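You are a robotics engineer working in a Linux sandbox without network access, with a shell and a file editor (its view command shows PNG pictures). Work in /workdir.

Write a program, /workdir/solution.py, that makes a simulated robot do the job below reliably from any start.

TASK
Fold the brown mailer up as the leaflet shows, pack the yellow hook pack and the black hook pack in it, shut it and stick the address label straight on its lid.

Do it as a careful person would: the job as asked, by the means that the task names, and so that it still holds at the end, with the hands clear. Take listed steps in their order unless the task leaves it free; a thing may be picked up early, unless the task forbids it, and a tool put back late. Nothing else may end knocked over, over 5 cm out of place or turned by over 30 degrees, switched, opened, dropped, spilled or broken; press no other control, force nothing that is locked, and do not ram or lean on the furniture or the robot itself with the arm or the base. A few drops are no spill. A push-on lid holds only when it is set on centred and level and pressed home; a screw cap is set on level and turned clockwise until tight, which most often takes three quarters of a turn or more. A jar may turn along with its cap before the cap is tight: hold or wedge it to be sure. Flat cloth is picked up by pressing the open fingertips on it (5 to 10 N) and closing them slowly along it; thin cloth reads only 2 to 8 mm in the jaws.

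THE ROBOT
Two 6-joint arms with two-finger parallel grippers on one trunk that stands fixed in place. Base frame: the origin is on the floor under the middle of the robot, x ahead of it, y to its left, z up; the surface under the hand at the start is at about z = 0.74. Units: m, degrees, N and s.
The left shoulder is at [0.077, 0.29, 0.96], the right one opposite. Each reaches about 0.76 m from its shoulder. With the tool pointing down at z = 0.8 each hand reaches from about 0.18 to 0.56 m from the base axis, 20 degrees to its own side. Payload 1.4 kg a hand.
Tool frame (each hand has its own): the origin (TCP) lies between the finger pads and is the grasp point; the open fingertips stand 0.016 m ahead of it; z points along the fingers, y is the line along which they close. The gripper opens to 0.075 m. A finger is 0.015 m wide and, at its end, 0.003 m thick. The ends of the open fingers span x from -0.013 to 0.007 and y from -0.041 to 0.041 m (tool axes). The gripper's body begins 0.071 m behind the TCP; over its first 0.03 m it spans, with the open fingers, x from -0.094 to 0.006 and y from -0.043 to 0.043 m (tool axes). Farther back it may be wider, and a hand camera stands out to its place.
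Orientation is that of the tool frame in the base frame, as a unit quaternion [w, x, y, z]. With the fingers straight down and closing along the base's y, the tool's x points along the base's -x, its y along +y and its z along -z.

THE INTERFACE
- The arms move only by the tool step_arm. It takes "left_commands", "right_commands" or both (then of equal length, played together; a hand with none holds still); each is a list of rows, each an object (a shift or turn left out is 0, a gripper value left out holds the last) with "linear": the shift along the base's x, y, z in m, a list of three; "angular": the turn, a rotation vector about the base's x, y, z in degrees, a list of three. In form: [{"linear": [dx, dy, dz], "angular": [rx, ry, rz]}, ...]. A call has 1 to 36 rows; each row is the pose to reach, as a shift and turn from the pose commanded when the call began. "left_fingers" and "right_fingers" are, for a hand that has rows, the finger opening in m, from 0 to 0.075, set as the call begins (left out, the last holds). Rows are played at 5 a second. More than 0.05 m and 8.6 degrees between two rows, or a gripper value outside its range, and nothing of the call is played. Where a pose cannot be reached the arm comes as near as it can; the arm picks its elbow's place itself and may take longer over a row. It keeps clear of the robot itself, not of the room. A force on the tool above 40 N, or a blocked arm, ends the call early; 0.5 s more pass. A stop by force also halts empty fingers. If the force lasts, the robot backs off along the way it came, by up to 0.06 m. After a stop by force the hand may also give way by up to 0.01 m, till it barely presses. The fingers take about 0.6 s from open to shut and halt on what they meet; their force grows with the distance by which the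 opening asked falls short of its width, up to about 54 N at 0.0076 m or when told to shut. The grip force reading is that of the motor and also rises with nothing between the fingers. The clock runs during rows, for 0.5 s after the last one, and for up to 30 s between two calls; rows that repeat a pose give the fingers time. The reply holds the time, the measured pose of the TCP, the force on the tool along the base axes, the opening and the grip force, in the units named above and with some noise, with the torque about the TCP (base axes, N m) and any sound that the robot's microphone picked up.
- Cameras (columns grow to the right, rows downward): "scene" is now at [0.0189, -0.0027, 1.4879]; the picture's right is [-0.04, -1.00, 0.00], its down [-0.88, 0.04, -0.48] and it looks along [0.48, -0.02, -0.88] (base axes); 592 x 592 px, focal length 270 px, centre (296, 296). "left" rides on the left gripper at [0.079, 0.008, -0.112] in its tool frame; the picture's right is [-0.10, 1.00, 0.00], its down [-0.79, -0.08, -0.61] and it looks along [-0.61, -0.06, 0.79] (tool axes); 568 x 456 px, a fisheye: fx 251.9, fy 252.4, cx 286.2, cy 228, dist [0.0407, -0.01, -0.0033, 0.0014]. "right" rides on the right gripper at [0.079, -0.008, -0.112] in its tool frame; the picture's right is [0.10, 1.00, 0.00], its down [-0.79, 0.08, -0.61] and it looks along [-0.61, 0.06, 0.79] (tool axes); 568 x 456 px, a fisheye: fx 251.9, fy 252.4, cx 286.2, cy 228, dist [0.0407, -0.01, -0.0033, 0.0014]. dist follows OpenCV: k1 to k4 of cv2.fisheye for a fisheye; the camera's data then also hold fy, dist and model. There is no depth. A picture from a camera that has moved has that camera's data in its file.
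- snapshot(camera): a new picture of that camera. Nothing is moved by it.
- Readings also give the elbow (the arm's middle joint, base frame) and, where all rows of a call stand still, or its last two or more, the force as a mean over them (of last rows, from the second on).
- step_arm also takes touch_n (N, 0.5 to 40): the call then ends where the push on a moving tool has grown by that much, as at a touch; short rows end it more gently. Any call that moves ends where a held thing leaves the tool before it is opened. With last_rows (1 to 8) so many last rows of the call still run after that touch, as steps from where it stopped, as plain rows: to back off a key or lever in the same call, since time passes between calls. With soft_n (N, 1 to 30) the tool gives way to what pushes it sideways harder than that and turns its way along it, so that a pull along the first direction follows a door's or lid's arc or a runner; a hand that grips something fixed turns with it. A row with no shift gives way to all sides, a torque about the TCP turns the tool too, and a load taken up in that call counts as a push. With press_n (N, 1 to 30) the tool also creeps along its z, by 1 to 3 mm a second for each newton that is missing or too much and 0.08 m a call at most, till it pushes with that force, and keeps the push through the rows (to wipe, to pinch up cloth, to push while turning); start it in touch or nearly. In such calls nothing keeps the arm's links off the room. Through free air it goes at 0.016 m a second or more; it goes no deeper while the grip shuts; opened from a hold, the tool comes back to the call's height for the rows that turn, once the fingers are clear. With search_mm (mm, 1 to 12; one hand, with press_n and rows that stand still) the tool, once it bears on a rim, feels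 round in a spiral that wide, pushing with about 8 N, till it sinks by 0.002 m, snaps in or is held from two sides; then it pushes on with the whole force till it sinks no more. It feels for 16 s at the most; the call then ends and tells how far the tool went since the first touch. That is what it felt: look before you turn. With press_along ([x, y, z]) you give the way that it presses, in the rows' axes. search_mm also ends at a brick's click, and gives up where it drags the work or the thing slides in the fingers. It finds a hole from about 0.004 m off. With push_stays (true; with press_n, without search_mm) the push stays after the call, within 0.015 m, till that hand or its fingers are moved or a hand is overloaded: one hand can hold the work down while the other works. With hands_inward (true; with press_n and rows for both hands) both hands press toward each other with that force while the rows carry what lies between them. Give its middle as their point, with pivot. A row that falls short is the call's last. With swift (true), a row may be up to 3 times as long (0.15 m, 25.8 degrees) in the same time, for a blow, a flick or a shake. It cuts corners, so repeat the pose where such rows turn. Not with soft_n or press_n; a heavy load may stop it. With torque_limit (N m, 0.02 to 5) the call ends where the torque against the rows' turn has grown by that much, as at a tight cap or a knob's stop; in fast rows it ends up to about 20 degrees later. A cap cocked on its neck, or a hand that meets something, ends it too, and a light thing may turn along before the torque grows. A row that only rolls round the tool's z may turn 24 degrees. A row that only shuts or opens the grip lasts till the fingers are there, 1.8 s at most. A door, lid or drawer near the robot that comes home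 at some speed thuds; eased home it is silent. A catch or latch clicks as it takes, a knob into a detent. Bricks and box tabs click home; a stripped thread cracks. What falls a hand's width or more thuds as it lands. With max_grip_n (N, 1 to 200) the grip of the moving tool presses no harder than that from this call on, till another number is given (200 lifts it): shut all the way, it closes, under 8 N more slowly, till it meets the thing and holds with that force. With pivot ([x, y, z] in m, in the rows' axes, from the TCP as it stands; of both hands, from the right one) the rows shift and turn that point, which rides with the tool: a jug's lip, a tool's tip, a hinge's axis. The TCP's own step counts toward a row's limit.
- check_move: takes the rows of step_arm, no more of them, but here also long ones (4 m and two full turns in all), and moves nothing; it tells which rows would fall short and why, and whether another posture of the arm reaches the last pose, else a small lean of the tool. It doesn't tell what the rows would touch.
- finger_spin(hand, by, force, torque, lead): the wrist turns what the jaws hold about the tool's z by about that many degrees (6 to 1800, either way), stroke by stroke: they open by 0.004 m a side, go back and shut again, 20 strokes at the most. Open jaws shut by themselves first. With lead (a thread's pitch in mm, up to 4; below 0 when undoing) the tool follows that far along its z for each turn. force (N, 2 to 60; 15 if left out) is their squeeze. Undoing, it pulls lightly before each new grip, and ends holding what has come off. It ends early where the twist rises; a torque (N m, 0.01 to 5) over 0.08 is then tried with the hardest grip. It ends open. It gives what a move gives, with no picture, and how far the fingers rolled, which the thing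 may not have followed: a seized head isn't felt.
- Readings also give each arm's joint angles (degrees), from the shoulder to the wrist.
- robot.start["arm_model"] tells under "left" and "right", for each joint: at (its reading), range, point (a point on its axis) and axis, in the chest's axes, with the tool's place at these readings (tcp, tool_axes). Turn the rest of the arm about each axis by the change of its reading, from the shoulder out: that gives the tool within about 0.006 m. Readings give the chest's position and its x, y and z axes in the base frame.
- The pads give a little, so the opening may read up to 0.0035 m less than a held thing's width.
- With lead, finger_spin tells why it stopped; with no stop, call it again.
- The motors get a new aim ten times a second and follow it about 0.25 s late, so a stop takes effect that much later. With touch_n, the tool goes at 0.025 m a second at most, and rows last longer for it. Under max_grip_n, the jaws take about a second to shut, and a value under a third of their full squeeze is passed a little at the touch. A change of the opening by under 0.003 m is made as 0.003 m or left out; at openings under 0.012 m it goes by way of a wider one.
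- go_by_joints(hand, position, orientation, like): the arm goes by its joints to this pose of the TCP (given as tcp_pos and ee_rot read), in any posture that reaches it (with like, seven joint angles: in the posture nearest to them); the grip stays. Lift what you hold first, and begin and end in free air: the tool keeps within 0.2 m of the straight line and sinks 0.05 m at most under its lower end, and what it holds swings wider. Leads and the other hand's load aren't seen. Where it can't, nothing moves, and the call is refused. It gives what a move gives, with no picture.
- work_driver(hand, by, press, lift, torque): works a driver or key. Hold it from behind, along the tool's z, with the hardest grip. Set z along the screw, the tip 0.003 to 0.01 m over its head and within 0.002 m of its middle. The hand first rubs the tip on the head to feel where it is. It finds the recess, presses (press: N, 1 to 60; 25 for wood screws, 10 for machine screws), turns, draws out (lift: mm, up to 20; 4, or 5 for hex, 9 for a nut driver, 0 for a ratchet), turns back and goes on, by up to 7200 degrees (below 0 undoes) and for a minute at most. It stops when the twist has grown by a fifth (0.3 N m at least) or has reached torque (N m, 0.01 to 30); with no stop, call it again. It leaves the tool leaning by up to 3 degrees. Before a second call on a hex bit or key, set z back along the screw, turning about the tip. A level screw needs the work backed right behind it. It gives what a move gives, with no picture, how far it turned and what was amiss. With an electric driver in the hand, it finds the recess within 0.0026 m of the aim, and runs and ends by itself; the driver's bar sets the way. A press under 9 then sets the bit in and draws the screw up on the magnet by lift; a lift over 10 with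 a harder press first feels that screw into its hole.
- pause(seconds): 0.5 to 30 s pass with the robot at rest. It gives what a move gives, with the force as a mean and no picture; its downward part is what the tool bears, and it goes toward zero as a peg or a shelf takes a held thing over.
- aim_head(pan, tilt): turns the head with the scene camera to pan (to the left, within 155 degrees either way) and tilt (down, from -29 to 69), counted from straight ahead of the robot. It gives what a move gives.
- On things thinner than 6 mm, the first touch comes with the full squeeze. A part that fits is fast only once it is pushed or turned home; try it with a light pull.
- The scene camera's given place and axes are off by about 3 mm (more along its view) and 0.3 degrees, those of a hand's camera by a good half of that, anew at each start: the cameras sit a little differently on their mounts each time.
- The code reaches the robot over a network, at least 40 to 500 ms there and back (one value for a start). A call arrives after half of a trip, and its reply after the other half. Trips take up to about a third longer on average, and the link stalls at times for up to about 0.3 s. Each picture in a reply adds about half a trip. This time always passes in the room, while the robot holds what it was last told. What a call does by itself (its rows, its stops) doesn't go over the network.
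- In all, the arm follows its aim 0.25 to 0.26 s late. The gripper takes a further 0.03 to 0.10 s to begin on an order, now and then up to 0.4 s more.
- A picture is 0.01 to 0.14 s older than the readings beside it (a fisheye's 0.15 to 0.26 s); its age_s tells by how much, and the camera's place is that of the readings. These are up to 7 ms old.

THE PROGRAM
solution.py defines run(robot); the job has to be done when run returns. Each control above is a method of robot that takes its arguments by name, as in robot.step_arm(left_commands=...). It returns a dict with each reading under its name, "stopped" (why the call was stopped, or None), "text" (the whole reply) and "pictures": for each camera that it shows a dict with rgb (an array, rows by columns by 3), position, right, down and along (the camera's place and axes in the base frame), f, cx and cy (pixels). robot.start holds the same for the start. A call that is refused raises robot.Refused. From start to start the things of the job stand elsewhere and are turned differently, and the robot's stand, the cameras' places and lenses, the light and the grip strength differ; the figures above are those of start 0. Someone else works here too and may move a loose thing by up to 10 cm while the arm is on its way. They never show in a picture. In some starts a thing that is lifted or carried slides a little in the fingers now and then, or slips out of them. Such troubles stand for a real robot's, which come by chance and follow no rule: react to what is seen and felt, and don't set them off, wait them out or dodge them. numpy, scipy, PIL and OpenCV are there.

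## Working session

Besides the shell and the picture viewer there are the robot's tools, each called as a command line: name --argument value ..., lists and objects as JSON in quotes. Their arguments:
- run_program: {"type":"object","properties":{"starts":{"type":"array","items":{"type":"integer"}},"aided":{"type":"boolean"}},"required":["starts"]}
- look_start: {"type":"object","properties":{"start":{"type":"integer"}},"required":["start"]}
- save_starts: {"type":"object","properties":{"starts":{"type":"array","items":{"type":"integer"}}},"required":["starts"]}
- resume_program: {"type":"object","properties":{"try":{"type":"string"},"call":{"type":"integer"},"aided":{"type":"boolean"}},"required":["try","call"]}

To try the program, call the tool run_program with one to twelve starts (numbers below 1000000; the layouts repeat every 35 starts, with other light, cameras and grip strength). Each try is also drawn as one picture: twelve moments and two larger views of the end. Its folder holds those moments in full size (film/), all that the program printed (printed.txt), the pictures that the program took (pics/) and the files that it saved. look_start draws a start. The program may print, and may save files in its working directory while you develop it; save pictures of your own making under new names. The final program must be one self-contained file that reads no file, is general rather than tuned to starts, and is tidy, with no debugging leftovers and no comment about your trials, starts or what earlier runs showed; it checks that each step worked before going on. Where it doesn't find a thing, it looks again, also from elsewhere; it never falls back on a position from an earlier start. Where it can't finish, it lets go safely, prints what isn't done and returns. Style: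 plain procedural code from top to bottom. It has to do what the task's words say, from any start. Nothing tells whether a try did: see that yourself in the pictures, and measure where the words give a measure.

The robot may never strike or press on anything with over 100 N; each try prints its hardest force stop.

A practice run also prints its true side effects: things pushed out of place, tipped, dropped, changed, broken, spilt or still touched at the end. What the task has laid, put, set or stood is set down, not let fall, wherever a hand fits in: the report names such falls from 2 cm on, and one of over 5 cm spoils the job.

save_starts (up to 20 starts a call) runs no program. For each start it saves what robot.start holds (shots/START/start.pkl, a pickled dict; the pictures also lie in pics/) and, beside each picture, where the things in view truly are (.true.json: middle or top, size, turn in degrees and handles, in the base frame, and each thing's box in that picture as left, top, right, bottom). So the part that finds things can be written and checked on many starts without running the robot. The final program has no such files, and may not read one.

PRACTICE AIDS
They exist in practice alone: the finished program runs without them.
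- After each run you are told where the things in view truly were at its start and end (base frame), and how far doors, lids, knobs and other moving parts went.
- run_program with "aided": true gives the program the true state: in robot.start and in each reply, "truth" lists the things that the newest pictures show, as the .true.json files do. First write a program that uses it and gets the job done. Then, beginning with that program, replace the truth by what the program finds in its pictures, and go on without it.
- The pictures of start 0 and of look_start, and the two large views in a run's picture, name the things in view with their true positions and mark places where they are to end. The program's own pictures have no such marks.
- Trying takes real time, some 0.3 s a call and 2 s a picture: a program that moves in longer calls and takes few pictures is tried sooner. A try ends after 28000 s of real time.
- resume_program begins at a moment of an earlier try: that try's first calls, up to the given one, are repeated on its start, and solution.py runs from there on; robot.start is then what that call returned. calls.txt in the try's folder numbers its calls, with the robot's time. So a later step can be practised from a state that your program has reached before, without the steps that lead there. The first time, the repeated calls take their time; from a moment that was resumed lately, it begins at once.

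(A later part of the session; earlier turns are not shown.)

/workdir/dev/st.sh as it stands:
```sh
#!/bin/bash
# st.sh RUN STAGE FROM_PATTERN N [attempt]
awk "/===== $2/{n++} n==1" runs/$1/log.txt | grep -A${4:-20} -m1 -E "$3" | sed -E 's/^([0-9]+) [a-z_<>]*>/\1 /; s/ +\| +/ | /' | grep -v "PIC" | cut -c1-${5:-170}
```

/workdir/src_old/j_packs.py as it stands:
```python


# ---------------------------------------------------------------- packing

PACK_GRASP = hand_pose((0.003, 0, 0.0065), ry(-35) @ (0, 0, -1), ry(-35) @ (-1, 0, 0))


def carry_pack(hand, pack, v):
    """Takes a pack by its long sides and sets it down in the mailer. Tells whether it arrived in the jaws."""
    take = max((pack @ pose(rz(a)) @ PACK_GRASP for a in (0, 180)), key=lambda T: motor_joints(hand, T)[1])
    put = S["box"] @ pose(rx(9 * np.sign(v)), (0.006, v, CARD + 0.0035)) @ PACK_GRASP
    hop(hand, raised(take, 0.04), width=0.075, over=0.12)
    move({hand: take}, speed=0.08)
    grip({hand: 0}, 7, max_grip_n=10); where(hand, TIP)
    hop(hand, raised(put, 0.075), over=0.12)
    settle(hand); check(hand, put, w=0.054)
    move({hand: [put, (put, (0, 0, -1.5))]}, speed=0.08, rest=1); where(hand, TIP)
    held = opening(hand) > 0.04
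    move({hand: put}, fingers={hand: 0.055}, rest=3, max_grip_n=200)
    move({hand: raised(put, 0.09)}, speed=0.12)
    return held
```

View /workdir/dev/m.png

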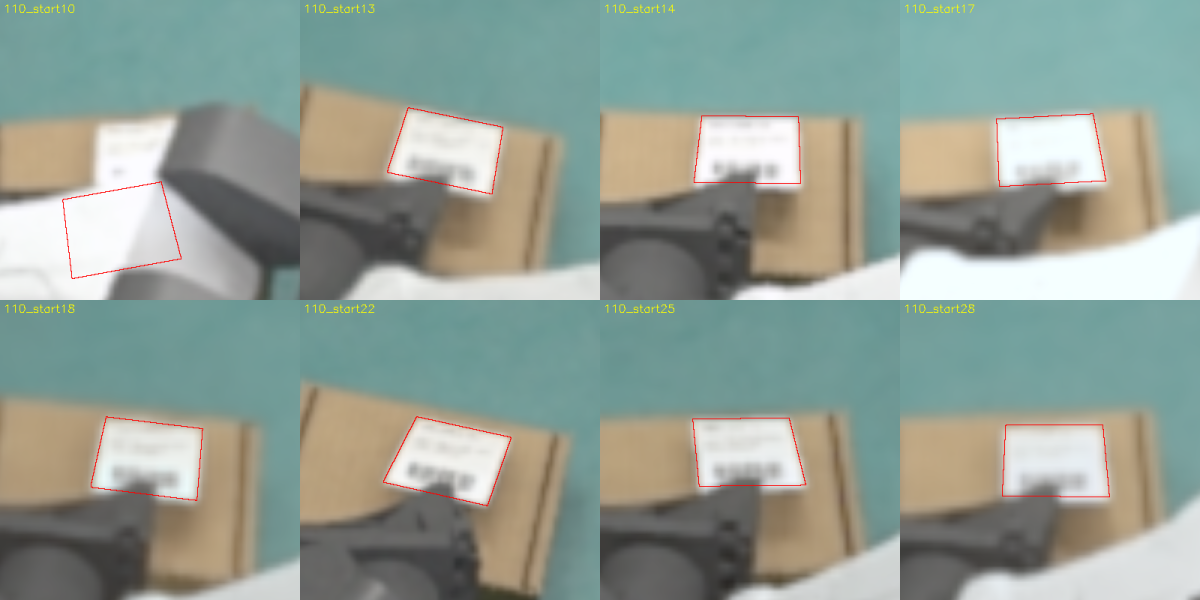

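```bash
cd /workdir; cat src/j_packs.py | sed -n '1,146p'; sed -n '1,261p' src/b_motion.py
```

```text
# ---------------------------------------------------------------- packing

PACKING_PITCH = 41
PACK_VOTES = {"yellow": yellow_vote, "black": black_vote}


def seek(what, find, hand):
    """Looks for a thing with the scene camera and a hand's camera, from one lookout after the other."""
    lookouts = [swung(hand, pose(DOWN, (x, SIDE[hand] * y, 1)), yaw_of(S["table"])) for x, y in ((0.29, 0.32), (0.42, 0.26), (0.42, 0.38), (0.25, 0.2))]
    park(*HANDS)
    for lookout in [None] + [T for T in lookouts if ease(hand, T, mailer_edges()) > 0]:
        if lookout is not None:
            go_round(hand, lookout, 0.075)
        for camera in ("scene", hand):
            found = find(without_arms(look(camera), S["reply"]) if camera == "scene" else look(camera))
            if found is not None:
                return found
    raise Failed(f"the {what} was not found")


def packed():
    """For each pack that lies in the mailer, how far it lies left of the middle."""
    park(*HANDS)
    if track("lid") < 0.7:
        find_mailer()
    picture, floor, found = look("scene"), raised(S["box"], CARD), {}
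    starts = [vec(*x) for x in itertools.product((-16, 0, 16), range(-48, 49, 16), range(0, 180, 45))]
    for colour, vote_of in PACK_VOTES.items():
        x, agreement = fit_solids([picture], vote_of, floor[:3, 3], 0.12, lambda x: [apply(nudged(floor, x), PACK)], vec(6, 6, 10), starts)
        if agreement > 0.25 and abs(x[0]) < 35 and abs(x[1]) < 60:
            found[colour] = x[1] / 1000
    return found


def on_pack(pitch, yaw=0):
    """The pose, in a pack's frame, of jaws that hold it by its long sides."""
    return pose(rz(yaw)) @ hand_pose((0.003, 0, 0.0065), ry(-pitch) @ (0, 0, -1), ry(-pitch) @ (-1, 0, 0))


def room_to_take(hand, T, mailer):
    return min(8, *(ease(hand, U, mailer) for U in (T, raised(T, 0.09))))


def pack_grasp(hand, pack, packing=False):
    """Of the ways to take a pack, for packing it or only for moving it, the one with most room, in the pack's frame; and that room."""
    ways = [(0, PACKING_PITCH)] if packing else itertools.product((0, 0.015, -0.015), (0, 15, 30, 41, -15, -25))
    mailer, grasps = mailer_edges(), [pose(p=(off, 0, 0)) @ on_pack(pitch, yaw) for off, pitch in ways for yaw in (0, 180)]
    return max(((grasp, room_to_take(hand, pack @ grasp, mailer)) for grasp in grasps), key=lambda way: way[1])


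def take_pack(hand, colour, pack, grasp):
    """Looks at a pack from close by and grips it."""
    go_round(hand, raised(pack @ grasp, 0.09), 0.075)
    seen, agreement = fit_pack(look(hand), pack)
    require(agreement > 0.6 and distance(seen, pack) < 0.02, f"the {colour} pack is no longer where it was")
    move({hand: [raised(seen @ grasp, 0.04), seen @ grasp]}, speed=0.08)
    grip({hand: 0}, 7, max_grip_n=10)
    require(0.042 < opening(hand) < 0.053, f"the {colour} pack was not caught")
    S["carried"] = seen @ grasp


def put_down(hand, T, width):
    move({hand: [raised(T, 0.06), T, (T, (0, 0, -1.5))]}, speed=0.08, rest=1)
    move({hand: T}, fingers={hand: width}, rest=3, max_grip_n=200)
    del S["carried"]


def room_to_lay(place, others, mailer):
    """How far a pack at this place keeps from the table's edges, the mailer and the other packs, in steps of 2 mm."""
    return 500 * min(on_table_by(place[:3, 3]) - 0.06, np.linalg.norm((mailer - place[:3, 3])[:, :2], axis=1).min() - 0.06,
                     *(distance(place, T) - 0.095 for T in others))


def turn_pack(hand, colour, pack, others):
    """Takes a pack from above and sets it down so that the hand can take it at the pitch needed for packing."""
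    grasp, mailer = pack_grasp(hand, pack)[0], mailer_edges()
    places = [shifted(pack, (dx, dy, 0)) @ pose(rz(yaw)) for dx in (0, -0.07, 0.07, -0.14) for dy in (0, 0.07, -0.07) for yaw in range(0, 360, 30)]
    place = max(places, key=lambda place: min(room_to_lay(place, others, mailer) + 6, room_to_take(hand, place @ grasp, mailer),
                                              pack_grasp(hand, place, packing=True)[1]) - 10 * distance(place, pack))
    take_pack(hand, colour, pack, grasp)
    move({hand: raised(S["carried"], 0.09)})
    go_round(hand, raised(place @ grasp, 0.09))
    put_down(hand, raised(place @ grasp, 0.002), 0.075)
    move({hand: raised(place @ grasp, 0.12)})


def draw_pack(hand, pack, others):
    """Hooks the shut fingertips over the far edge of a pack and draws it to where it can be taken."""
    mailer, toward = mailer_edges(), np.degrees(np.arctan2(pack[1, 3] - 0.3 * SIDE[hand], pack[0, 3] - 0.06))

    def hook(heading, roll):
        R = rz(heading) @ ry(-45) @ rz(-SIDE[hand] * roll)
        edge = 1 / np.max(np.abs(rz(heading)[:, 0] @ pack[:3, :2]) / PACK[:, :2].max(0))
        return hand_pose(pack[:3, 3] + rz(heading) @ (edge + 0.015, 0, 0.009), R @ (0, 0, -1), R @ (-1, 0, 0))

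    def merit(way):
        T, pull = way
        rooms = [room_to_take(hand, T, mailer) + 4, room_to_take(hand, shifted(T, pull), mailer),
                 pack_grasp(hand, shifted(pack, pull))[1] - 3, *(room_to_lay(shifted(pack, f * pull), others, mailer) + 5 for f in (0.5, 1))]
        return np.dot(np.minimum(np.array(rooms) - 5, 0), (4, 4, 1, 0.5, 1)) - 10 * np.linalg.norm(pull)

    T, pull = max(((hook(toward + a, roll), rz(toward + a) @ (-length, 0, 0))
                   for a in range(-60, 61, 15) for roll in (90, 45, -90) for length in (0.07, 0.12, 0.17)), key=merit)
    require(room_to_take(hand, T, mailer) > -4, "a pack is out of reach")
    go_round(hand, raised(T, 0.09), 0)
    move({hand: [T, (T, (0, 0, -1.5)), (shifted(T, pull), vec(0, 0, -1.5) + unit(pull)), raised(shifted(T, 0.95 * pull), 0.09)]}, speed=0.07)


def ready_pack(hand, colour):
    """Finds a pack and, if need be, draws it closer and turns it. Gives its pose and the grasp for packing it."""
    for moves_left in range(4, -1, -1):
        pack = seek(colour + " pack", lambda picture: find_pack(colour, picture), hand)
        grasp, room = pack_grasp(hand, pack, packing=True)
        if room > 0:
            return pack, grasp
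        require(moves_left, f"the {colour} pack could not be laid ready")
        park(*HANDS)
        picture = without_arms(look("scene"), S["reply"])
        others = [T for T in (find_pack(c, picture) for c in PACK_VOTES if c != colour) if T is not None]
        if pack_grasp(hand, pack)[1] > 0:
            turn_pack(hand, colour, pack, others)
        else:
            draw_pack(hand, pack, others)


def carry_in(colour, v):
    """Takes a pack by its long sides and sets it down in the mailer, this far left of the middle."""
    hand = "left"
    take_pack(hand, colour, *ready_pack(hand, colour))
    put = S["box"] @ pose(rx(9 * np.sign(v)), (0.002, v, CARD + 0.0035)) @ on_pack(PACKING_PITCH)
    before = shifted(put, along_box((-0.035, 0, 0.1)))
    move({hand: raised(S["carried"], 0.09)})
    go_round(hand, before)
    require(opening(hand) > 0.04, f"the {colour} pack slipped out of the fingers")
    move({hand: raised(put, 0.09)})
    put_down(hand, put, 0.055)
    move({hand: [raised(put, 0.05), before]}, speed=0.12)


def put_in_pack(colour):
    inside = packed()
    if colour not in inside:
        carry_in(colour, 0.032 if sum(inside.values()) < 0 else -0.032)
        require(colour in packed(), f"the {colour} pack is not in the mailer")

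# ---------------------------------------------------------------- moving

FRICTION = vec(0.2, 0.68, 0.38, 0.33, 0.34, 0.36)
STIFFNESS = np.radians([80, 80, 80, 10, 10, 10]) / 1.17
TIP = vec(0.0015, 0, 0.016)
PLATE = vec(0.162, 0.46, 0.856)
OPEN_JAWS = vec((-0.005, 0.035, -0.06), (-0.005, -0.035, -0.06))


def small(x):
    return pose(turn(x[:3]), np.asarray(x[3:6]) / 1000)


def true_pose(hand, q, error=None):
    """Where the tool really is at the read joint angles q, by the arm's calibration."""
    x = S["error"][hand] if error is None else error
    foot = pose(p=(0.06, 0.3 * SIDE[hand], 0.96))
    sag = np.zeros(6)
    frames = arm_frames(hand, q)
    weight = np.cross(frames[3][:3, 2], [0, 0, 1])
    sag[3], sag[4] = x[18] * weight @ frames[2][:3, 1], x[19] * SIDE[hand] * weight @ frames[2][:3, 0]
    return foot @ small(x[6:12]) @ inv(foot) @ arm_frames(hand, q + x[:6] + sag)[4] @ small(x[12:18])


def motor_joints(hand, T):
    """The joint readings at which the tool really is at T, and their margin to the limits."""
    M = T
    for _ in range(3):
        q, margin = joints_for(hand, M)
        now = true_pose(hand, q)
        M = arm_frames(hand, q)[4]
        M = pose(T[:3, :3] @ now[:3, :3].T @ M[:3, :3], M[:3, 3] + T[:3, 3] - now[:3, 3])
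    return joints_for(hand, M)


def wind_up(hand, q, force):
    """How far (degrees) the soft joints must be aimed past q for the fingertips to push with this force."""
    if not np.any(force):
        return np.zeros(6)
    tips = [apply(arm_frames(hand, q + step)[4], TIP) for step in np.vstack([np.zeros(6), 0.01 * np.eye(6)])]
    return (tips[1:] - tips[0]) @ force / np.radians(0.01) / STIFFNESS


def wound_up(hand, T, force):
    """The pose to command for the fingertips to push with this force at pose T."""
    q = joints_for(hand, T)[0]
    return arm_frames(hand, q + wind_up(hand, q, np.asarray(force, float)))[4]


def tool(hand):
    """The tool's pose. A part of the joints' give under a push does not show in their readings."""
    q = joints_for(hand, read_pose(S["reply"], hand))[0]
    return true_pose(hand, q - 0.145 * wind_up(hand, q, S["push"][hand]))


def opening(hand):
    return S["reply"][hand + "_gripper_width"]


def begin(robot):
    S.update(robot=robot, reply=robot.start, clicks=0, error={h: np.zeros(20) for h in HANDS}, sights={h: [] for h in HANDS})
    S["command"], S["obstacles"] = {h: read_pose(robot.start, h) for h in HANDS}, np.zeros((0, 3))
    S["aim"] = dict(S["command"])
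    S["lag"], S["doubt"] = {h: np.zeros(6) for h in HANDS}, dict.fromkeys(HANDS, 0)
    S["push"] = {h: np.zeros(3) for h in HANDS}
    S["gain"], S["head error"] = {c: np.ones(3, np.float32) for c in robot.start["pictures"]}, np.eye(4)
    S["mount"] = {h: inv(S["command"][h]) @ camera_pose(robot.start["pictures"][h]) for h in HANDS}


def play(commands, **options):
    """Sends motor poses, row by row, and keeps track of what is commanded. A call is taken up again where it ended only
    because card came free of both fingers, a row fell a little short, or a push that was meant was taken for a block."""
    blocks = 0
    while all(commands.values()):
        commands = thin_out(commands)
        rows = {hand + "_commands": [{"linear": (T[:3, 3] - S["command"][hand][:3, 3]).tolist(),
                                      "angular": rotvec(T[:3, :3] @ S["command"][hand][:3, :3].T).tolist()} for T in poses[:36]]
                for hand, poses in commands.items()}
        reply = S["reply"] = S["robot"].step_arm(**rows, **options)
        S["clicks"] += reply["text"].count("click")
        stopped, short = reply["stopped"], re.search(r"(left|right) hand out of reach.*?row (\d+).*?short by ([\d.]+)", reply["text"])
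        stop = re.search(r"row (\d+) \((left|right) hand.*(held thing|blocked;)", stopped or "")
        pushing = stop and np.any(S["push"][stop[2]]) and "leant" not in reply["text"] and blocks < 2
        harmless = stop and (stop[3] == "held thing" or pushing)
        played = int(stop[1]) - 1 if stop else int(short[2]) if short else 36
        if stopped:
            blocks += "blocked" in stopped
            S["command"] = {hand: read_pose(reply, hand) for hand in HANDS}
        else:
            S["command"].update({hand: poses[:played][-1] for hand, poses in commands.items()})
        if short and not stopped:
            S["doubt"][short[1]] += float(short[3]) + 0.0005
        if (stopped and not harmless) or (short and S["doubt"][short[1]] > 0.015):
            for hand in HANDS if stopped else commands:
                S["lag"][hand], S["push"][hand] = np.zeros(6), np.zeros(3)
                S["aim"][hand] = tool(hand)
            raise Failed(f"a move was cut short: {stopped or 'the pose is out of reach'}")
        commands = {hand: poses[played:] for hand, poses in commands.items()}


def renew_command(hand):
    """After rows that fell short the robot's commanded pose is not known exactly: sets it anew, in free air."""
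    T = S["command"][hand]
    if S["doubt"][hand] or distance(T, read_pose(S["reply"], hand)) > 0.02:
        S["reply"] = S["robot"].go_by_joints(
            hand=hand, position=T[:3, 3].tolist(), orientation=np.roll(Rotation.from_matrix(T[:3, :3]).as_quat(), 1).tolist(),
            like=S["reply"][hand + "_joint angles"])
        S["doubt"][hand] = 0


def move(paths, speed=0.15, fingers=None, rest=0, **options):
    """Moves one or both tools in step through their ways: lists of poses, or of (pose, force to push with)."""
    ways = {}
    for hand, path in paths.items():
        steps = [step if isinstance(step, tuple) else (step, np.zeros(3)) for step in (path if isinstance(path, list) else [path])]
        ways[hand] = [(S["aim"][hand], S["push"][hand])] + [(T, np.asarray(force, float)) for T, force in steps]
    legs = max(len(way) for way in ways.values())
    ways = {h: way + [way[-1]] * (legs - len(way)) for h, way in ways.items()}
    spin = min(36, 15 + 200 * speed)
    times = [0]
    for i in range(legs - 1):
        times.append(times[-1] + 1e-4 + max(max(
            distance(way[i][0], way[i + 1][0]) / speed, angle_between(way[i][0], way[i + 1][0]) / spin,
            np.linalg.norm((way[i + 1][1] - way[i][1]) * [3, 3, 1]) / 20) for way in ways.values()))
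    marks = [0]
    for b in times[1:]:
        if b - marks[-1] >= 0.15 or b == times[-1]:
            marks += list(np.linspace(marks[-1], b, 1 + int(np.ceil((b - marks[-1]) / 0.2)))[1:])
    rows = {h: [] for h in ways}
    for hand, way in ways.items():
        before = motor_joints(hand, way[0][0])[0]
        for f in np.interp(marks[1:], times, range(legs)):
            i = min(int(f), legs - 2)
            (A, a), (B, b) = way[i:i + 2]
            q, margin = motor_joints(hand, between(A, B, f - i))
            require(margin > -8, f"the {hand} arm cannot reach its pose")
            S["lag"][hand] = np.clip(S["lag"][hand] + 4 * (q - before), -FRICTION, FRICTION)
            before = q
            q = q + S["lag"][hand] + wind_up(hand, q, a + (f - i) * (b - a))
            rows[hand].append(arm_frames(hand, np.clip(q, LIMITS[:, 0] + 1, LIMITS[:, 1] - 1))[4])
        rows[hand] += [rows[hand][-1]] * rest
    for hand, way in ways.items():
        S["aim"][hand], S["push"][hand] = way[-1]
    play(rows, **{h + "_fingers": w for h, w in (fingers or {}).items()}, **options)


def swing(hand, A, B):
    """A way from pose A to pose B through free air that the joints can follow: a list of poses."""
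    straight = [between(A, B, f) for f in np.linspace(0, 1, 9)[1:]]
    a, b = motor_joints(hand, A)[0], motor_joints(hand, B)[0]
    lowest = min(apply(T, TIP)[2] for T in (A, B)) - TABLE
    by_joints = [at_least(true_pose(hand, a + f * (b - a)), lowest) for f in np.linspace(0, 1, 9)[1:-1]] + [B]
    followed = all(motor_joints(hand, T)[1] > 0 for T in straight[:-1]) and abs(a[5] - b[5]) < 150
    room = lambda way: min(ease(hand, T) for T in way)
    return straight if followed and (room(straight) > -2 or room(straight) > room(by_joints) - 2) else by_joints


def thin_out(rows):
    """Puts in rows where a step would be longer than the robot takes."""
    out = {h: [S["command"][h]] for h in rows}
    for i in range(len(next(iter(rows.values())))):
        n = 1 + int(max(max(distance(r[i], out[h][-1]) / 0.048, angle_between(r[i], out[h][-1]) / 8.4) for h, r in rows.items()))
        for h, r in rows.items():
            out[h] += [between(out[h][-1], r[i], k / n) for k in range(1, n + 1)]
    return {h: r[1:] for h, r in out.items()}


def settle(*hands, within=0.001):
    """Takes out what friction has left between aim and place."""
    for _ in range(2):
        rows = {}
        for hand in hands:
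            if distance(tool(hand), S["aim"][hand]) > within:
                aim = motor_joints(hand, S["aim"][hand])[0]
                now = joints_for(hand, read_pose(S["reply"], hand))[0]
                lead = joints_for(hand, S["command"][hand])[0] - now
                off = aim - now
                lead = np.where(np.abs(off) < 0.08, lead, np.where(lead * off > 0, lead, 0.7 * FRICTION * np.sign(off)))
                S["lag"][hand] = np.clip(lead, -1.6 * FRICTION, 1.6 * FRICTION)
                q = np.clip(aim + S["lag"][hand], LIMITS[:, 0] + 1, LIMITS[:, 1] - 1)
                rows[hand] = [arm_frames(hand, q)[4]] * 2
        if not rows:
            return
        play(rows)


def grip(widths, rows=4, **options):
    play({h: [S["command"][h]] * rows for h in widths}, **{h + "_fingers": w for h, w in widths.items()}, **options)


def hand_pose(tip, pointing=(0, 0, -1), camera_side=(-1, 0, 0), point=TIP):
    """The tool pose that puts a point of the tool at tip, fingers along pointing, hand camera to camera_side."""
    R = facing(pointing, camera_side)
    return pose(R, np.asarray(tip, float) - R @ point)


def travel(ways, width=None, rest=0):
    """Takes hands along ways through free air; slowly where there is no room to spare."""
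    roomy = all(ease(hand, T) > 0 for hand, way in ways.items() for T in way)
    move(ways, speed=0.22 if roomy else 0.1, fingers=None if width is None else dict.fromkeys(ways, width), rest=rest)


def go(hand, T, width=None):
    travel({hand: swing(hand, S["aim"][hand], T)}, width)


def at_least(T, height):
    """The pose, raised if need be till the fingertips are this high above the table."""
    return raised(T, max(0, TABLE + height - apply(T, TIP)[2]))


def hop(hand, T, over=0.085, width=None):
    """Takes a hand to a pose by way of a height above the table."""
    start = at_least(S["aim"][hand], over)
    travel({hand: [start] + swing(hand, start, at_least(T, over)) + [T]}, width)


def swung(hand, T, angle):
    """A pose turned to the left about the hand's shoulder."""
    shoulder = pose(p=(0.06, SIDE[hand] * 0.3, 0))
    return shoulder @ pose(rz(angle)) @ inv(shoulder) @ T


def parked(hand):
    s = SIDE[hand]
    return swung(hand, pose(ry(-55) @ DOWN, (0.3, s * 0.32, 1.19)), s * max(0, 1.3 * s * yaw_of(S["table"])))


def way_round(hand, end):
    """A way through free air to a pose that keeps the hand clear of the standing mailer: direct, round its side or over it."""
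    start, mailer, high = S["aim"][hand], mailer_edges(), 0.27

    def stops(T):
        tip, R = apply(at_least(T, high), TIP), parked(hand)[:3, :3]
        outs = [max(0, v - SIDE[hand] * apply(inv(S["box"]), tip)[1]) for v in (0.23, 0.3)]
        return T, *(shifted(T, along_box((0, SIDE[hand] * out, 0))) for out in outs), at_least(T, high), pose(R, tip - R @ TIP), parked(hand)

    def leg(A, B):
        """The poses from A to B, and their length, counted many times over where there is little room."""
        length = distance(A, B) + angle_between(A, B) / 500
        way = swing(hand, A, B) if length > 0.001 else [B]
        return way, length * np.mean([1 + max(0, 10 - ease(hand, T, mailer)) ** 3 / 30 for T in way])

    direct, cost = leg(start, end)
    if cost < 1.5 * distance(start, end) + 0.2:
        return direct
    firsts, lasts = [leg(start, A) for A in stops(start)], [leg(B, end) for B in stops(end)]
    ways = [(first, leg(first[0][-1], B), last) for first in firsts for B, last in zip(stops(end), lasts)]
    return [T for way, _ in min(ways, key=lambda legs: sum(cost for _, cost in legs)) for T in way]


def go_round(hand, T, width=None):
    travel({hand: way_round(hand, T)}, width, rest=1)


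def park(*hands):
    """Raises the hands out of the scene camera's view of the table."""
    travel({hand: way_round(hand, parked(hand)) for hand in hands})
    for hand in hands:
        renew_command(hand)
```

```bash
cd /workdir; for s in 21 28 13; do echo "== $s"; dev/st.sh 110_start$s fold_side_right "hold_front_wall L\(-58,42,35" 17 175 | cut -c1-175; done; cat src/e_setup.py | sed -n '1,130p' | grep -n "SIDE_POSES" -A8 | head -30
```

```text
== 21
173 hold_front_wall L(-58,42,35)d(-1,1,-2)F(3,-2,-3)w2.3 R(-0,-210,130)d(-2,-1,-2)F(-2,-1,-0)w30.1 | box-4,+0,-0
174 hold_front_wall L(-58,42,33)d(2,-2,2)F(1,-2,8)w2.3 | box-4,-1,-0 t1
   track 0.95 box+1,-2,-0 t1 back 91/91 at [346.1  14.2] -3
176 travel R(79,-171,45)d(-2,-1,-2)F(-1,-1,3)w0.0 | box+1,-2,-0 t1
177 fold_back_ear L(-53,41,33)d(1,-1,2)F(2,-1,8)w2.3 R(81,-129,33)d(0,-8,-3)F(2,-3,2)w0.0 | box+1,-1,-0
178 bend L(-53,41,33)d(0,-2,2)F(0,-1,9)w2.3 R(44,-43,33)d(3,1,2)F(-1,0,1)w0.0 | rbe=13 box-0,-1,-0
179 fold_back_ear L(-53,41,33)d(-0,-2,1)F(1,0,9)w2.3 R(3,-69,87)d(-0,-1,1)F(-1,0,-3)w0.0 | box+1,-1,-0
180 travel R(-74,-121,36)d(-2,-1,-3)F(-0,0,2)w0.0 | box-0,-1,-0
181 bend L(-53,41,33)d(-0,-1,1)F(-1,0,7)w2.3 R(-44,-48,45)d(-2,-3,-1)F(2,-2,-2)w0.0 | rfe=166 box+2,-0,+1
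182 fold_front_ear L(-53,41,33)d(1,-1,1)F(-2,-0,8)w2.3 R(-10,-100,90)d(-2,1,-0)F(2,2,-3)w0.0 | rfe=88 box+1,-0,-0
183 travel R(-30,-235,27)d(-1,-0,-3)F(-0,0,3)w0.0 | box+1,-0,-0
184 get_under_side L(-53,48,42)d(-1,2,-1)F(2,-1,-3)w2.3 | box+2,+2,-0 t10
185 get_under_side R(-30,-190,7)d(-2,-3,-2)F(-1,-3,4)w0.0 | box+2,+2,-0 t10
186 get_under_side L(-51,41,33)d(2,-2,1)F(-4,-0,10)w2.3 | rt=21 ri=14 box+3,-3,-0
   track 0.85 box-1,-2,+1 at [350.1  13.4] -4
188 raise_flat_side L(-56,40,33)d(2,-2,1)F(-2,1,10)w2.3 R(-20,-148,90)d(-2,-0,-1)F(0,-0,-0)w0.0 | rt=29 ri=-1 box-1,-2,+1
== 28
184 hold_front_wall L(-58,42,35)d(-4,4,-2)F(3,-2,-0)w2.3 R(-0,-210,130)d(-2,-1,-1)F(2,1,0)w30.0 | box-7,+6,+0 t1
185 hold_front_wall L(-58,42,33)d(1,1,1)F(2,-2,8)w2.3 | box-4,+3,+0 t1
   track 0.92 box-5,+3,+0 t1 back 90/90 at [378.1  57. ] -3
187 travel R(79,-171,45)d(-4,-2,-3)F(-1,0,3)w0.0 | box-5,+3,+0 t1
188 fold_back_ear L(-59,42,33)d(1,2,1)F(2,-2,6)w2.3 R(81,-129,33)d(1,-7,-4)F(-1,-3,2)w0.0 | box-5,+4,+0 t1
189 bend L(-59,42,33)d(2,1,1)F(-2,-0,10)w2.3 R(44,-43,33)d(-0,-3,-2)F(-1,1,1)w0.0 | rbe=167 box-4,+5,+0
190 fold_back_ear L(-59,42,33)d(1,1,1)F(1,2,7)w2.3 R(4,-69,88)d(-2,-2,-1)F(-1,-0,-3)w0.0 | rbe=89 box-4,+5,+0
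191 travel R(-74,-121,36)d(-5,-3,-5)F(0,0,4)w0.0 | box-4,+5,+0
192 bend L(-59,42,33)d(0,1,0)F(-1,1,6)w2.3 R(-44,-48,45)d(-3,-6,-3)F(-0,-3,-0)w0.0 | rfe=165 box-3,+5,+1
193 fold_front_ear L(-59,42,33)d(2,2,1)F(-2,-0,11)w2.3 R(-10,-100,90)d(-1,-0,-0)F(4,3,-3)w0.0 | rfe=88 box-3,+5,+1
194 travel R(-30,-235,27)d(-4,-2,-4)F(-1,1,2)w0.0 | box-4,+5,+1
195 get_under_side L(-59,49,42)d(-2,3,-2)F(2,-0,-1)w2.3 | box-5,+13,+1
196 get_under_side R(-30,-190,7)d(-3,-2,-2)F(-2,-2,4)w0.0 | ro=-1 box-5,+13,+1
197 get_under_side L(-57,42,34)d(7,-8,6)F(-3,2,10)w2.3 | box+2,-7,+0
   track 0.81 box-6,+1,+3 at [386.2  47.9] -6
199 raise_flat_side L(-68,48,34)d(7,-7,6)F(1,-0,11)w2.3 R(-20,-148,90)d(-2,-0,-1)F(-4,-0,2)w0.0 | box-6,+1,+3
== 13
186 hold_front_wall L(-58,42,35)d(-5,2,-2)F(3,-1,-1)w2.1 R(0,-210,130)d(-1,-0,-2)F(-3,-2,-0)w30.3 | box-7,-4,-0 t1
187 hold_front_wall L(-58,42,33)d(-4,1,-2)F(2,0,3)w2.1 | box-8,-4,-0
   track 0.93 box-2,-4,-0 back 90/91 at [340.9 120.6] -1
189 travel R(79,-171,44)d(-1,1,-3)F(-1,-1,4)w0.0 | box-2,-4,-0
190 fold_back_ear L(-52,42,33)d(-5,1,-2)F(1,-1,4)w2.1 R(81,-129,33)d(3,-2,-0)F(-1,-2,2)w0.0 | box-2,-4,-0
191 bend L(-52,42,33)d(-5,1,-2)F(-1,-1,8)w2.1 R(45,-43,33)d(-0,-2,-0)F(-2,0,2)w0.0 | rbe=172 box-3,-3,-0
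192 fold_back_ear L(-52,42,33)d(-5,1,-2)F(1,1,7)w2.1 R(4,-69,88)d(-0,0,-1)F(1,2,-4)w0.0 | rbe=92 box-2,-3,-0
193 travel R(-74,-121,36)d(-1,-1,-1)F(-0,1,4)w0.0 | box-2,-3,-0
194 bend L(-52,42,33)d(-6,2,-2)F(-0,0,6)w2.1 R(-44,-48,45)d(-1,-2,-0)F(-1,-4,0)w0.0 | rfe=167 box-2,-3,-0 !! the right forearm leant on something, up to 6 N
195 fold_front_ear L(-52,42,33)d(-4,2,-2)F(-1,-0,8)w2.1 R(-10,-100,90)d(-0,0,-0)F(1,1,-2)w0.0 | rfe=89 box-2,-3,-0
196 travel R(-30,-235,27)d(-1,-0,0)F(-0,0,2)w0.0 | box-2,-3,-0
197 get_under_side L(-52,50,42)d(-5,1,-3)F(-1,-2,1)w2.1 | box-1,-2,-0 t11
198 get_under_side R(-30,-190,7)d(1,-3,-3)F(-2,-4,4)w0.0 | rt=0 box+0,-2,-0 t11
199 get_under_side L(-50,42,33)d(-2,2,-2)F(-2,-1,7)w2.1 | F=91 ro=14 rt=8 ri=7 box+1,-4,-0
   track 0.88 box-2,-3,+0 at [344.6 119.8] -1
201 raise_flat_side L(-54,43,33)d(-3,1,-2)F(-3,-0,8)w2.1 R(-20,-148,90)d(-1,-1,-3)F(1,-1,1)w0.0 | ro=50 box-2,-3,+0
```

```bash
cd /workdir; for d in runs/110_* runs/106_*; do echo "$(basename $d) $(grep -m1 '===== fold_side_right' $d/log.txt | grep -o 'rbe=[-0-9]*') $(grep -E 'fold_back_ear.*R\(8[0-9],-12' $d/log.txt | head -1| sed 's/.*R(/R(/' | cut -c1-100) $(grep -A1 -E 'fold_back_ear.*R\(8[0-9],-12' $d/log.txt | sed -n 2p | grep -o 'rbe=[-0-9]*') $(awk '/===== fold_side_right/{n=1} n&&/track/{print $(NF-2),$(NF-1),$NF; exit}' $d/log.txt) | $(grep -m1 '===== fold_side_left' $d/log.txt | grep -o 'lbe=[-0-9]*') $(grep -E 'fold_back_ear L\(8[0-9],12' $d/log.txt | head -1| grep -o 'L([^F]*')"; done
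```

```text
110_start10 rbe=-9 R(81,-129,33)d(3,-6,-4)F(2,-2,-0)w0.0 |  box-3,-0,+1 t1 rbe=172 track>track PIC scene | lbe=-9 L(87,129,27)d(2,7,-2)
110_start13 rbe=-5 R(81,-129,33)d(3,-2,-0)F(-1,-2,2)w0.0 |  box-2,-4,-0 rbe=172 track>track PIC scene | lbe=-5 L(88,129,26)d(3,10,-1)
110_start14 rbe=-5 R(81,-129,33)d(-1,-7,-6)F(0,-2,3)w0.0 |  box+2,+5,+1 t1 rbe=172 track>track PIC scene | lbe=-6 L(89,129,25)d(3,8,-0)
110_start16     | lbe=-6 L(89,129,25)d(3,5,-2)
110_start17 rbe=-6 R(81,-129,33)d(2,-4,-2)F(1,-1,1)w0.0 |  box-7,+1,+1 rbe=172 track>track PIC scene | lbe=-6 L(88,129,25)d(4,10,-0)
110_start18 rbe=-6 R(81,-129,33)d(-1,-6,-4)F(0,-1,2)w0.0 |  box-4,-4,-0 rbe=168 track>track PIC scene | lbe=-6 L(88,129,26)d(4,8,-0)
110_start21 rbe=-9 R(81,-129,33)d(0,-8,-3)F(2,-3,2)w0.0 |  box+1,-1,-0 rbe=13 track>track PIC scene | lbe=-9 L(87,129,27)d(4,6,1)
110_start22 rbe=-9 R(81,-129,33)d(2,-8,-6)F(0,-2,1)w0.0 |  box-4,+2,+0 rbe=171 track>track PIC scene | lbe=-10 L(88,129,26)d(-0,5,-3)
110_start24 rbe=-6 R(81,-129,33)d(1,-9,-5)F(1,-4,3)w0.0 |  box-5,+4,-1 rbe=165 track>track PIC scene | lbe=-7 L(87,129,28)d(4,11,-2)
110_start25 rbe=-6 R(81,-129,33)d(1,-4,-2)F(1,-3,2)w0.0 |  box-5,-1,+0 t1 rbe=172 track>track PIC scene | lbe=-6 L(89,129,25)d(3,5,-1)
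110_start27 rbe=-6 R(80,-129,33)d(1,-5,-2)F(-4,-3,4)w0.0 |  box-1,-2,+1 t1 rbe=172 track>track PIC scene | lbe=-6 L(87,129,28)d(6,12,-0)
110_start28 rbe=-6 R(81,-129,33)d(1,-7,-4)F(-1,-3,2)w0.0 |  box-5,+4,+0 t1 rbe=167 track>track PIC scene | lbe=-6 L(88,129,26)d(4,7,-0)
106_start10 rbe=-7 R(81,-129,33)d(0,-6,-3)F(0,-3,3)w0.0 |  box-3,-0,+0 rbe=172 track>track PIC scene | lbe=-7 L(87,129,27)d(5,6,1)
106_start11 rbe=-6 R(81,-129,33)d(1,-8,-4)F(1,-4,2)w0.0 |  box-0,-2,-0 t1 rbe=167 track>track PIC scene | lbe=-6 L(87,129,27)d(2,6,-3)
106_start12 rbe=-6 R(81,-129,33)d(0,-6,-5)F(1,-1,1)w0.0 |  box-13,+5,-0 t1 rbe=172 track>track PIC scene | lbe=-6 
106_start15 rbe=-4 R(81,-129,33)d(1,-8,-3)F(1,-1,2)w0.0 |  box-3,+2,+1 t1 rbe=165 track>track PIC scene | lbe=-4 L(88,129,26)d(-2,6,-3)
106_start20 rbe=-5 R(81,-129,33)d(1,-7,-5)F(1,-2,2)w0.0 |  box-3,-2,+1 rbe=172 track>track PIC scene | lbe=-6 L(88,129,26)d(4,9,0)
106_start23 rbe=-7 R(81,-129,33)d(-1,-4,-3)F(-2,-2,1)w0.0 |  box-1,-2,-0 rbe=169 track>track PIC scene | lbe=-7 L(87,129,27)d(4,9,-1)
106_start26 rbe=-9 R(81,-129,33)d(2,-4,-0)F(-0,-1,3)w0.0 |  box-6,+3,+1 rbe=172 track>track PIC scene | lbe=-9 L(88,129,26)d(5,9,1)
106_start27 rbe=-6 R(81,-129,33)d(-1,-5,-4)F(-1,-2,3)w0.0 |  box+0,-1,+0 rbe=169 track>track PIC scene | lbe=-6 L(87,129,28)d(5,13,-1)
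106_start4 rbe=-8 R(80,-129,33)d(2,-2,-1)F(1,-0,1)w0.0 |  box+5,-3,+1 t2 rbe=172 track>track PIC scene | lbe=-8 L(87,129,28)d(1,7,-3)
106_start5 rbe=-5 R(81,-129,33)d(-1,-2,-1)F(1,-1,2)w0.0 |  box-1,-2,-1 rbe=172 track>track PIC scene | lbe=-5 
106_start6 rbe=-4 R(81,-129,33)d(-1,-1,-1)F(-0,-1,0)w0.0 |  box-4,-0,-1 t1 rbe=172 track>track PIC scene | lbe=-4 L(89,129,25)d(3,8,-1)
106_start8 rbe=-10 R(81,-129,33)d(1,-6,-2)F(-1,-4,4)w0.0 |  box+5,-2,-0 rbe=171 track>track PIC scene | lbe=-10 L(86,129,29)d(7,9,0)
```

```bash
cd /workdir; sed -n '1,130p' src/e_setup.py
```

```text
# ---------------------------------------------------------------- getting ready

def ease(hand, T, mailer=np.zeros((0, 3))):
    """How far a pose keeps from the joints' limits, and the arm from the base plate, from the things on the table, from these
    points of the mailer and from the table's left end, where a wall may stand; in degrees, or steps of 2 mm. Below 0 it is not to be had."""
    read, margin = motor_joints(hand, T)
    q = joints_for(hand, T)[0]
    (centres, radii), (thought, _) = arm_balls(hand, q), arm_balls(hand, read)
    x, y, _ = (apply(inv(S["table"]), centres[4:]) + np.r_[S["table size"] * (1, -1), 0]).T
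    wall = np.minimum(-y, np.hypot((x - 0.04).clip(0), (-0.09 - y).clip(0))) - np.r_[0.098, radii[5:] + 0.018]
    centres, radii = np.vstack([apply(T, OPEN_JAWS), centres[10:]]), np.r_[0.028, 0.028, radii[10:]]
    thought = np.vstack([apply(arm_frames(hand, read)[4], OPEN_JAWS), thought[10:]])
    plate = (np.stack([centres, thought]) * (1, SIDE[hand], 1) - PLATE).max(2) - np.r_[0.04, 0.04, 0.8 * radii[2:]]
    things, card = gaps(centres[:-2], S["obstacles"]) - radii[:-2], gaps(centres, mailer) - radii
    return min(margin, 500 * min(plate.min(), wall.min(), things.min(), card.min()))


def gaps(centres, tops):
    """For each centre, its distance from the nearest of the posts that reach from the table up to these tops."""
    offsets = centres[:, None] - tops
    offsets[..., 2] = offsets[..., 2].clip(0)
    return np.linalg.norm(offsets, axis=2).min(1, initial=1)


def on_table_by(points):
    """How far the points all keep inside the table's edges."""
    return np.min(S["table size"] - np.abs(apply(inv(S["table"]), points)[..., :2]))


SIGHT_POSTURES = ((0, 0.04, 0.13, 0, 0, 0), (-0.08, 0.1, 0.08, -30, -25, 0), (-0.04, -0.05, 0.07, 70, 0, -25), (0.08, 0, 0.07, 90, -10, 20),
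                  (0.1, 0.06, 0.08, 0, -30, 20), (0.06, 0.1, 0.07, -80, -10, -20), (-0.06, 0.06, 0.06, -60, 10, 20), (0, 0.06, 0.1, 20, 10, -15))


def calibrate_arm(hand, count):
    """Sights the flat blank with a hand's camera from one posture after the other, till it has so many sights."""
    s, blank, sights = SIDE[hand], S["box"], S["sights"][hand]
    reach = blank[:3, 3] - (0.06, 0.3 * s, TABLE)
    centre = blank[:3, 3] - unit(reach) * max(0, np.linalg.norm(reach) - 0.46)
    toward = np.degrees(np.arctan2(reach[1], reach[0]))
    for dx, dy, height, yaw, pitch, lean in np.roll(SIGHT_POSTURES, -len(sights), 0):
        R = rz(toward) @ ry(pitch) @ rx(s * lean) @ rz(s * yaw) @ DOWN
        T = pose(R, centre + vec(dx, s * dy, height))
        if len(sights) < count and ease(hand, T) > 3:
            move({hand: swing(hand, S["aim"][hand], T)}, speed=0.2, rest=1)
            if not sights:
                balance_hand_camera(hand)
            sight_blank(hand, blank)
    require(len(sights) > count / 2, f"the {hand} hand's camera did not find the blank")


DRAG_SPOTS = np.c_[vec((0, 125), (88, 110), (170, 0), (88, -110), (0, -125), (-88, -110), (-90, 0), (-88, 110)) / 1000, [CARD] * 8]


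def drag(goal):
    """Presses a fingertip of each hand on the blank, far apart, and slides it toward the goal pose, turning it by
    50 degrees at most. Where both hands do not reach it, the nearer one draws it closer."""
    start, twist = S["box"], yaw_of(inv(S["box"]) @ goal)
    goal = goal @ pose(rz(np.clip(twist, -50, 50) - twist))
    heading = rz(np.degrees(np.arctan2(start[1, 3], start[0, 3])))
    down = vec(0, 0, -7)
    ends = lambda hand, poses: [U for T in (poses[0], poses[-1]) for U in (T, raised(T, 0.07), wound_up(hand, T, down))]

    def way(hand, spot):
        tips = [apply(between(start, goal, f), spot) for f in np.linspace(0, 1, 7)]
        ways = [[pose(R, tip - R @ TIP) for tip in tips] for R in (
            heading @ ry(-pitch) @ rx(-SIDE[hand] * lean) @ DOWN for lean, pitch in ((20, 10), (20, -10), (30, 25), (45, 35), (15, 40)))]
        return easiest(hand, lambda poses: ends(hand, poses), ways)

    def merit(ways):
        tips = np.array([[apply(T, TIP) for T in poses] for poses in ways.values()])
        apart = ((tips[0] - tips[-1]) @ heading)[:, 1].min()
        return min(8, 500 * on_table_by(tips) - 4, 200 * apart - 20, *(ease(h, T) for h in ways for T in ends(h, ways[h]))) + 10 * apart

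    pairs = itertools.product(*([way(hand, spot) for spot in DRAG_SPOTS] for hand in HANDS))
    ways = max((dict(zip(HANDS, pair)) for pair in pairs), key=merit)
    if merit(ways) < 0:
        nearer = "left" if start[1, 3] > 0 else "right"
        ways = {nearer: way(nearer, (0, 0, CARD))}
    for hand in ways:
        if len(S["sights"][hand]) < 3:
            calibrate_arm(hand, 3)
            park(hand)
    paths = {}
    for hand, poses in ways.items():
        hop(hand, raised(poses[0], 0.025), 0.07, 0)
        pulls = [down + 4 * (B - A)[:3, 3] / (distance(A, B) + 0.0003) for A, B in zip(poses, poses[1:])]
        paths[hand] = [poses[0], (poses[0], down), *zip(poses[1:], pulls), (poses[-1], down), poses[-1], raised(poses[-1], 0.07)]
    move(paths, speed=0.08)
    park(*ways)


def locate_blank():
    """Finds the flat blank, with the hands parked, turning the head if need be; gives the picture."""
    for pan, tilt in ((None, None), (20, 55), (-15, 55), (0, 62)):
        if pan is not None:
            S["reply"] = S["robot"].aim_head(pan=pan, tilt=tilt)
        picture = without_arms(look("scene"), S["reply"])
        blank = find_blank(picture)
        if blank is not None:
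            S["box"] = blank
            return picture
    raise Failed("the flat mailer was not found")


def find_obstacles(pictures):
    """Notes points on top of all that stands or lies on the table, but for the blank. Small patches are as low as a pack."""
    xs, ys = [np.arange(0.03 - size, size - 0.03, 0.005) for size in S["table size"]]
    rgb = np.max([plan_view(picture, S["table"], xs, ys) for picture in pictures], 0)
    free = (is_table(rgb) > 0.9) & (rgb.sum(-1) > 0.5 * S["table colour"].sum())
    cells = apply(S["table"], np.stack(np.broadcast_arrays(xs[:, None], ys, 0.0), -1))
    beside = depths(OUTLINE, apply(inv(S["box"]), cells.reshape(-1, 3))).reshape(free.shape) < -0.012
    taken = cv2.morphologyEx((~free * is_seen(rgb) * beside).astype(np.uint8), cv2.MORPH_OPEN, np.ones((3, 3)))
    _, patches, stats, _ = cv2.connectedComponentsWithStats(taken)
    cells[..., 2] += np.where(stats[patches, 4] * 0.005 ** 2 > 0.011, FEEDER_TOP + 0.005, PACK[:, 2].max())
    points, S["label"] = cells[::2, ::2][taken[::2, ::2] > 0], find_label(pictures[-1])
    if S["label"] is not None:
        points = np.vstack([points, apply(S["label"], np.linspace(LABEL, np.roll(LABEL, 1, 0), 5).reshape(-1, 3))])
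    S["obstacles"] = points[(np.abs(points) - PLATE)[:, :2].max(1) > 0.05]


def depths(polygon, points):
    """How far the points lie inside a polygon."""
    polygon = polygon.astype(np.float32)
    return np.array([cv2.pointPolygonTest(polygon, (x, y), True) for x, y, _ in points.tolist()])


def survey():
    """Finds the blank, the table and what stands on it."""
```

```bash
cd /workdir; for r in 110_start27 106_start27 106_start10 110_start22; do echo "== $r $(grep -m1 '===== fold_side_right' runs/$r/log.txt)"; dev/st.sh $r fold_side_right "get_under_side L\(-5[0-9],4[0-4],3" 8 200 | cut -c1-200; done; echo; for d in runs/110_* runs/106_*; do echo "$(basename $d) $(grep -m1 '===== fold_side_right' $d/log.txt | grep -oE '(Lid|rw|B)=[-0-9]*' | tr '\n' ' ') $(grep -m1 -E 'raise_flat_side.*R\(-4,-78' $d/log.txt | sed 's/.*R(/R(/' | cut -c1-120)"; done
```

```text
== 110_start27 ===== fold_side_right t=451 lfe=90 lbe=90 rbe=-6 lo=90 lt=85 li=94 rt=1 lw=12 rw=1
202 get_under_side L(-50,42,33)d(-4,2,-0)F(-3,1,8)w2.1 | ro=13 rt=8 ri=7 box-2,-2,+1
   track 0.88 box+0,-3,+0 at [368.3 210.1] 12
204 raise_flat_side L(-48,41,33)d(-4,1,-1)F(-4,1,10)w2.2 R(-20,-148,90)d(-1,-2,-3)F(-3,-2,0)w0.0 | F=91 ro=49 box+1,-3,+0
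205 raise_flat_side L(-48,41,33)d(1,10,-0)F(-2,4,11)w2.3 R(-4,-78,79)d(5,-13,-15)F(-4,-2,1)w60.2 | ro=90 rt=4 ri=3 box+8,+9,+4
206 roll_side L(-48,41,33)d(2,10,-0)F(1,4,10)w2.2 R(-8,-70,56)d(2,-3,3)F(-4,-5,3)w60.2 | rt=65 ri=11 box+8,+9,+3
207 roll_side L(-48,41,33)d(-3,4,-0)F(-4,-3,12)w2.2 R(5,-74,44)d(2,3,7)F(-3,-2,3)w46.3 | ro=88 rt=98 box+1,-1,+1
208 roll_side L(-48,41,33)d(-2,4,-0)F(-1,-2,11)w2.2 R(16,-74,31)d(-0,3,11)F(-6,-5,7)w26.2 | ri=45 box+2,-0,+2
209 roll_side L(-48,41,33)d(-1,5,-0)F(-2,-1,10)w2.2 R(36,-78,24)d(-3,7,6)F(-5,-5,4)w26.7 | ri=56 box+4,+0,+2
== 106_start27 ===== fold_side_right t=442 lfe=90 lbe=90 rbe=-6 lo=90 lt=79 li=100 rt=1 lw=13 rw=1
== 106_start10 ===== fold_side_right t=360 lfe=90 rfe=25 rbe=-7 lo=90 lt=82 li=97 ro=1 rt=1 lw=12 rw=1
182 get_under_side L(-55,42,33)d(1,-0,1)F(-5,2,10)w2.2 | ro=14 rt=8 ri=8 box-1,+2,+1
   track 0.93 box-3,-2,+1 at [387.4  41.4] -4
184 roll_side L(-57,39,33)d(1,1,1)F(-2,0,9)w2.2 R(-20,-148,90)d(-2,0,-5)F(-2,-1,-1)w0.0 | ro=50 box-3,-2,+1
185 roll_side L(-57,39,33)d(4,15,0)F(1,7,16)w2.2 R(-8,-70,56)d(4,3,7)F(-1,-2,0)w59.5 | ro=90 rt=51 ri=12 box+3,+20,+5
186 roll_side L(-57,39,33)d(4,15,1)F(2,6,14)w2.2 R(5,-74,44)d(-1,9,7)F(-4,-2,6)w45.9 | ro=88 rt=98 box+3,+20,+5
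187 roll_side L(-57,39,33)d(5,14,1)F(1,4,14)w2.2 R(16,-74,31)d(1,16,9)F(-3,-3,6)w27.9 | rbe=90 ri=45 box+3,+19,+5
188 roll_side L(-57,39,33)d(6,12,1)F(-2,4,12)w2.2 R(36,-78,24)d(-2,17,6)F(-1,1,4)w27.9 | ri=54 box+4,+15,+4
189 roll_side L(-57,39,33)d(6,12,1)F(-2,5,11)w2.2 R(36,-85,24)d(-1,20,6)F(-1,2,-0)w17.4 | rt=87 ri=78 box+5,+15,+4
== 110_start22 ===== fold_side_right t=429 lfe=90 rfe=26 rbe=-9 lo=90 lt=79 li=100 rt=1 lw=13 rw=2
195 get_under_side L(-51,43,33)d(-2,3,-1)F(-3,3,10)w2.2 | ro=13 rt=8 ri=7 box-2,+5,+0
   track 0.93 box-4,+2,+1 at [348.1 196.6] 6
197 raise_flat_side L(-53,40,33)d(-2,2,-1)F(-2,1,7)w2.2 R(-20,-148,90)d(-5,-2,-6)F(-5,-2,2)w0.0 | F=91 ro=53 box-4,+2,+1
198 raise_flat_side L(-53,40,33)d(1,9,-1)F(-1,5,12)w2.2 R(-4,-78,79)d(-4,-11,-17)F(-2,-5,3)w59.4 | rfe=93 ro=90 rt=21 ri=11 box+1,+12,+4
199 roll_side L(-53,40,33)d(1,9,-1)F(1,5,12)w2.2 R(-8,-70,56)d(-3,-3,-3)F(-4,-7,5)w59.4 | rt=81 box+1,+12,+4
200 roll_side L(-53,40,33)d(-1,5,-1)F(1,0,10)w2.2 R(5,-74,44)d(-10,3,-2)F(-5,-3,5)w45.5 | rfe=90 rt=99 ri=22 box-3,+4,+2
201 roll_side L(-53,40,33)d(-1,4,-1)F(1,-1,11)w2.2 R(16,-74,31)d(-9,-2,-4)F(-4,-6,2)w27.7 | ri=57 box-3,+4,+2
202 roll_side L(-53,40,33)d(-1,4,-1)F(-2,-0,12)w2.2 R(36,-78,24)d(-13,2,-5)F(-4,-6,0)w27.9 | ri=61 box-1,+5,+3

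110_start10 rw=1  R(-4,-78,79)d(0,-4,-3)F(0,-5,1)w60.1 | rfe=90 ro=90 rt=20 ri=13 box-5,-1,+1
110_start13 rw=1  R(-4,-78,79)d(-0,-4,-5)F(-2,-4,2)w59.7 | ro=90 rt=23 ri=13 box-2,-3,+0
110_start14 rw=1  R(-4,-78,79)d(-1,-6,-5)F(-5,-5,2)w59.7 | ro=90 rt=19 ri=12 box+2,+4,+0
110_start16  
110_start17 rw=1  R(-4,-78,79)d(1,-6,-3)F(-1,-4,2)w59.4 | ro=90 rt=19 ri=13 box-7,+1,+1
110_start18 rw=1  R(-4,-78,79)d(-2,-6,-2)F(-2,-5,3)w60.5 | ro=90 rt=17 ri=12 box-4,-5,+0
110_start21 rw=2  R(-4,-78,79)d(-2,-1,-3)F(-2,-2,2)w60.3 |  box-1,-2,+1
110_start22 rw=2  R(-4,-78,79)d(-4,-11,-17)F(-2,-5,3)w59.4 | rfe=93 ro=90 rt=21 ri=11 box+1,+12,+4
110_start24 rw=1  R(-4,-78,79)d(-2,-5,-5)F(-2,-5,2)w59.4 | ro=90 rt=21 ri=13 box-6,+3,-0
110_start25 rw=1  R(-4,-78,79)d(-0,-6,-2)F(-3,-5,3)w60.3 | ro=90 rt=17 ri=12 box-4,-2,+0
110_start27 rw=1  R(-4,-78,79)d(5,-13,-15)F(-4,-2,1)w60.2 | ro=90 rt=4 ri=3 box+8,+9,+4
110_start28 rw=1  R(-4,-78,79)d(-4,-1,-4)F(-1,-2,3)w59.7 |  box-6,+1,+3
106_start10 rw=1  
106_start11 rw=1  
106_start12 rw=1  
106_start15 rw=1  
106_start20 rw=1  
106_start23 rw=1  
106_start26 rw=1  
106_start27 rw=1  
106_start4 rw=1  
106_start5 rw=1  
106_start6 rw=1  
106_start8 rw=1  
```

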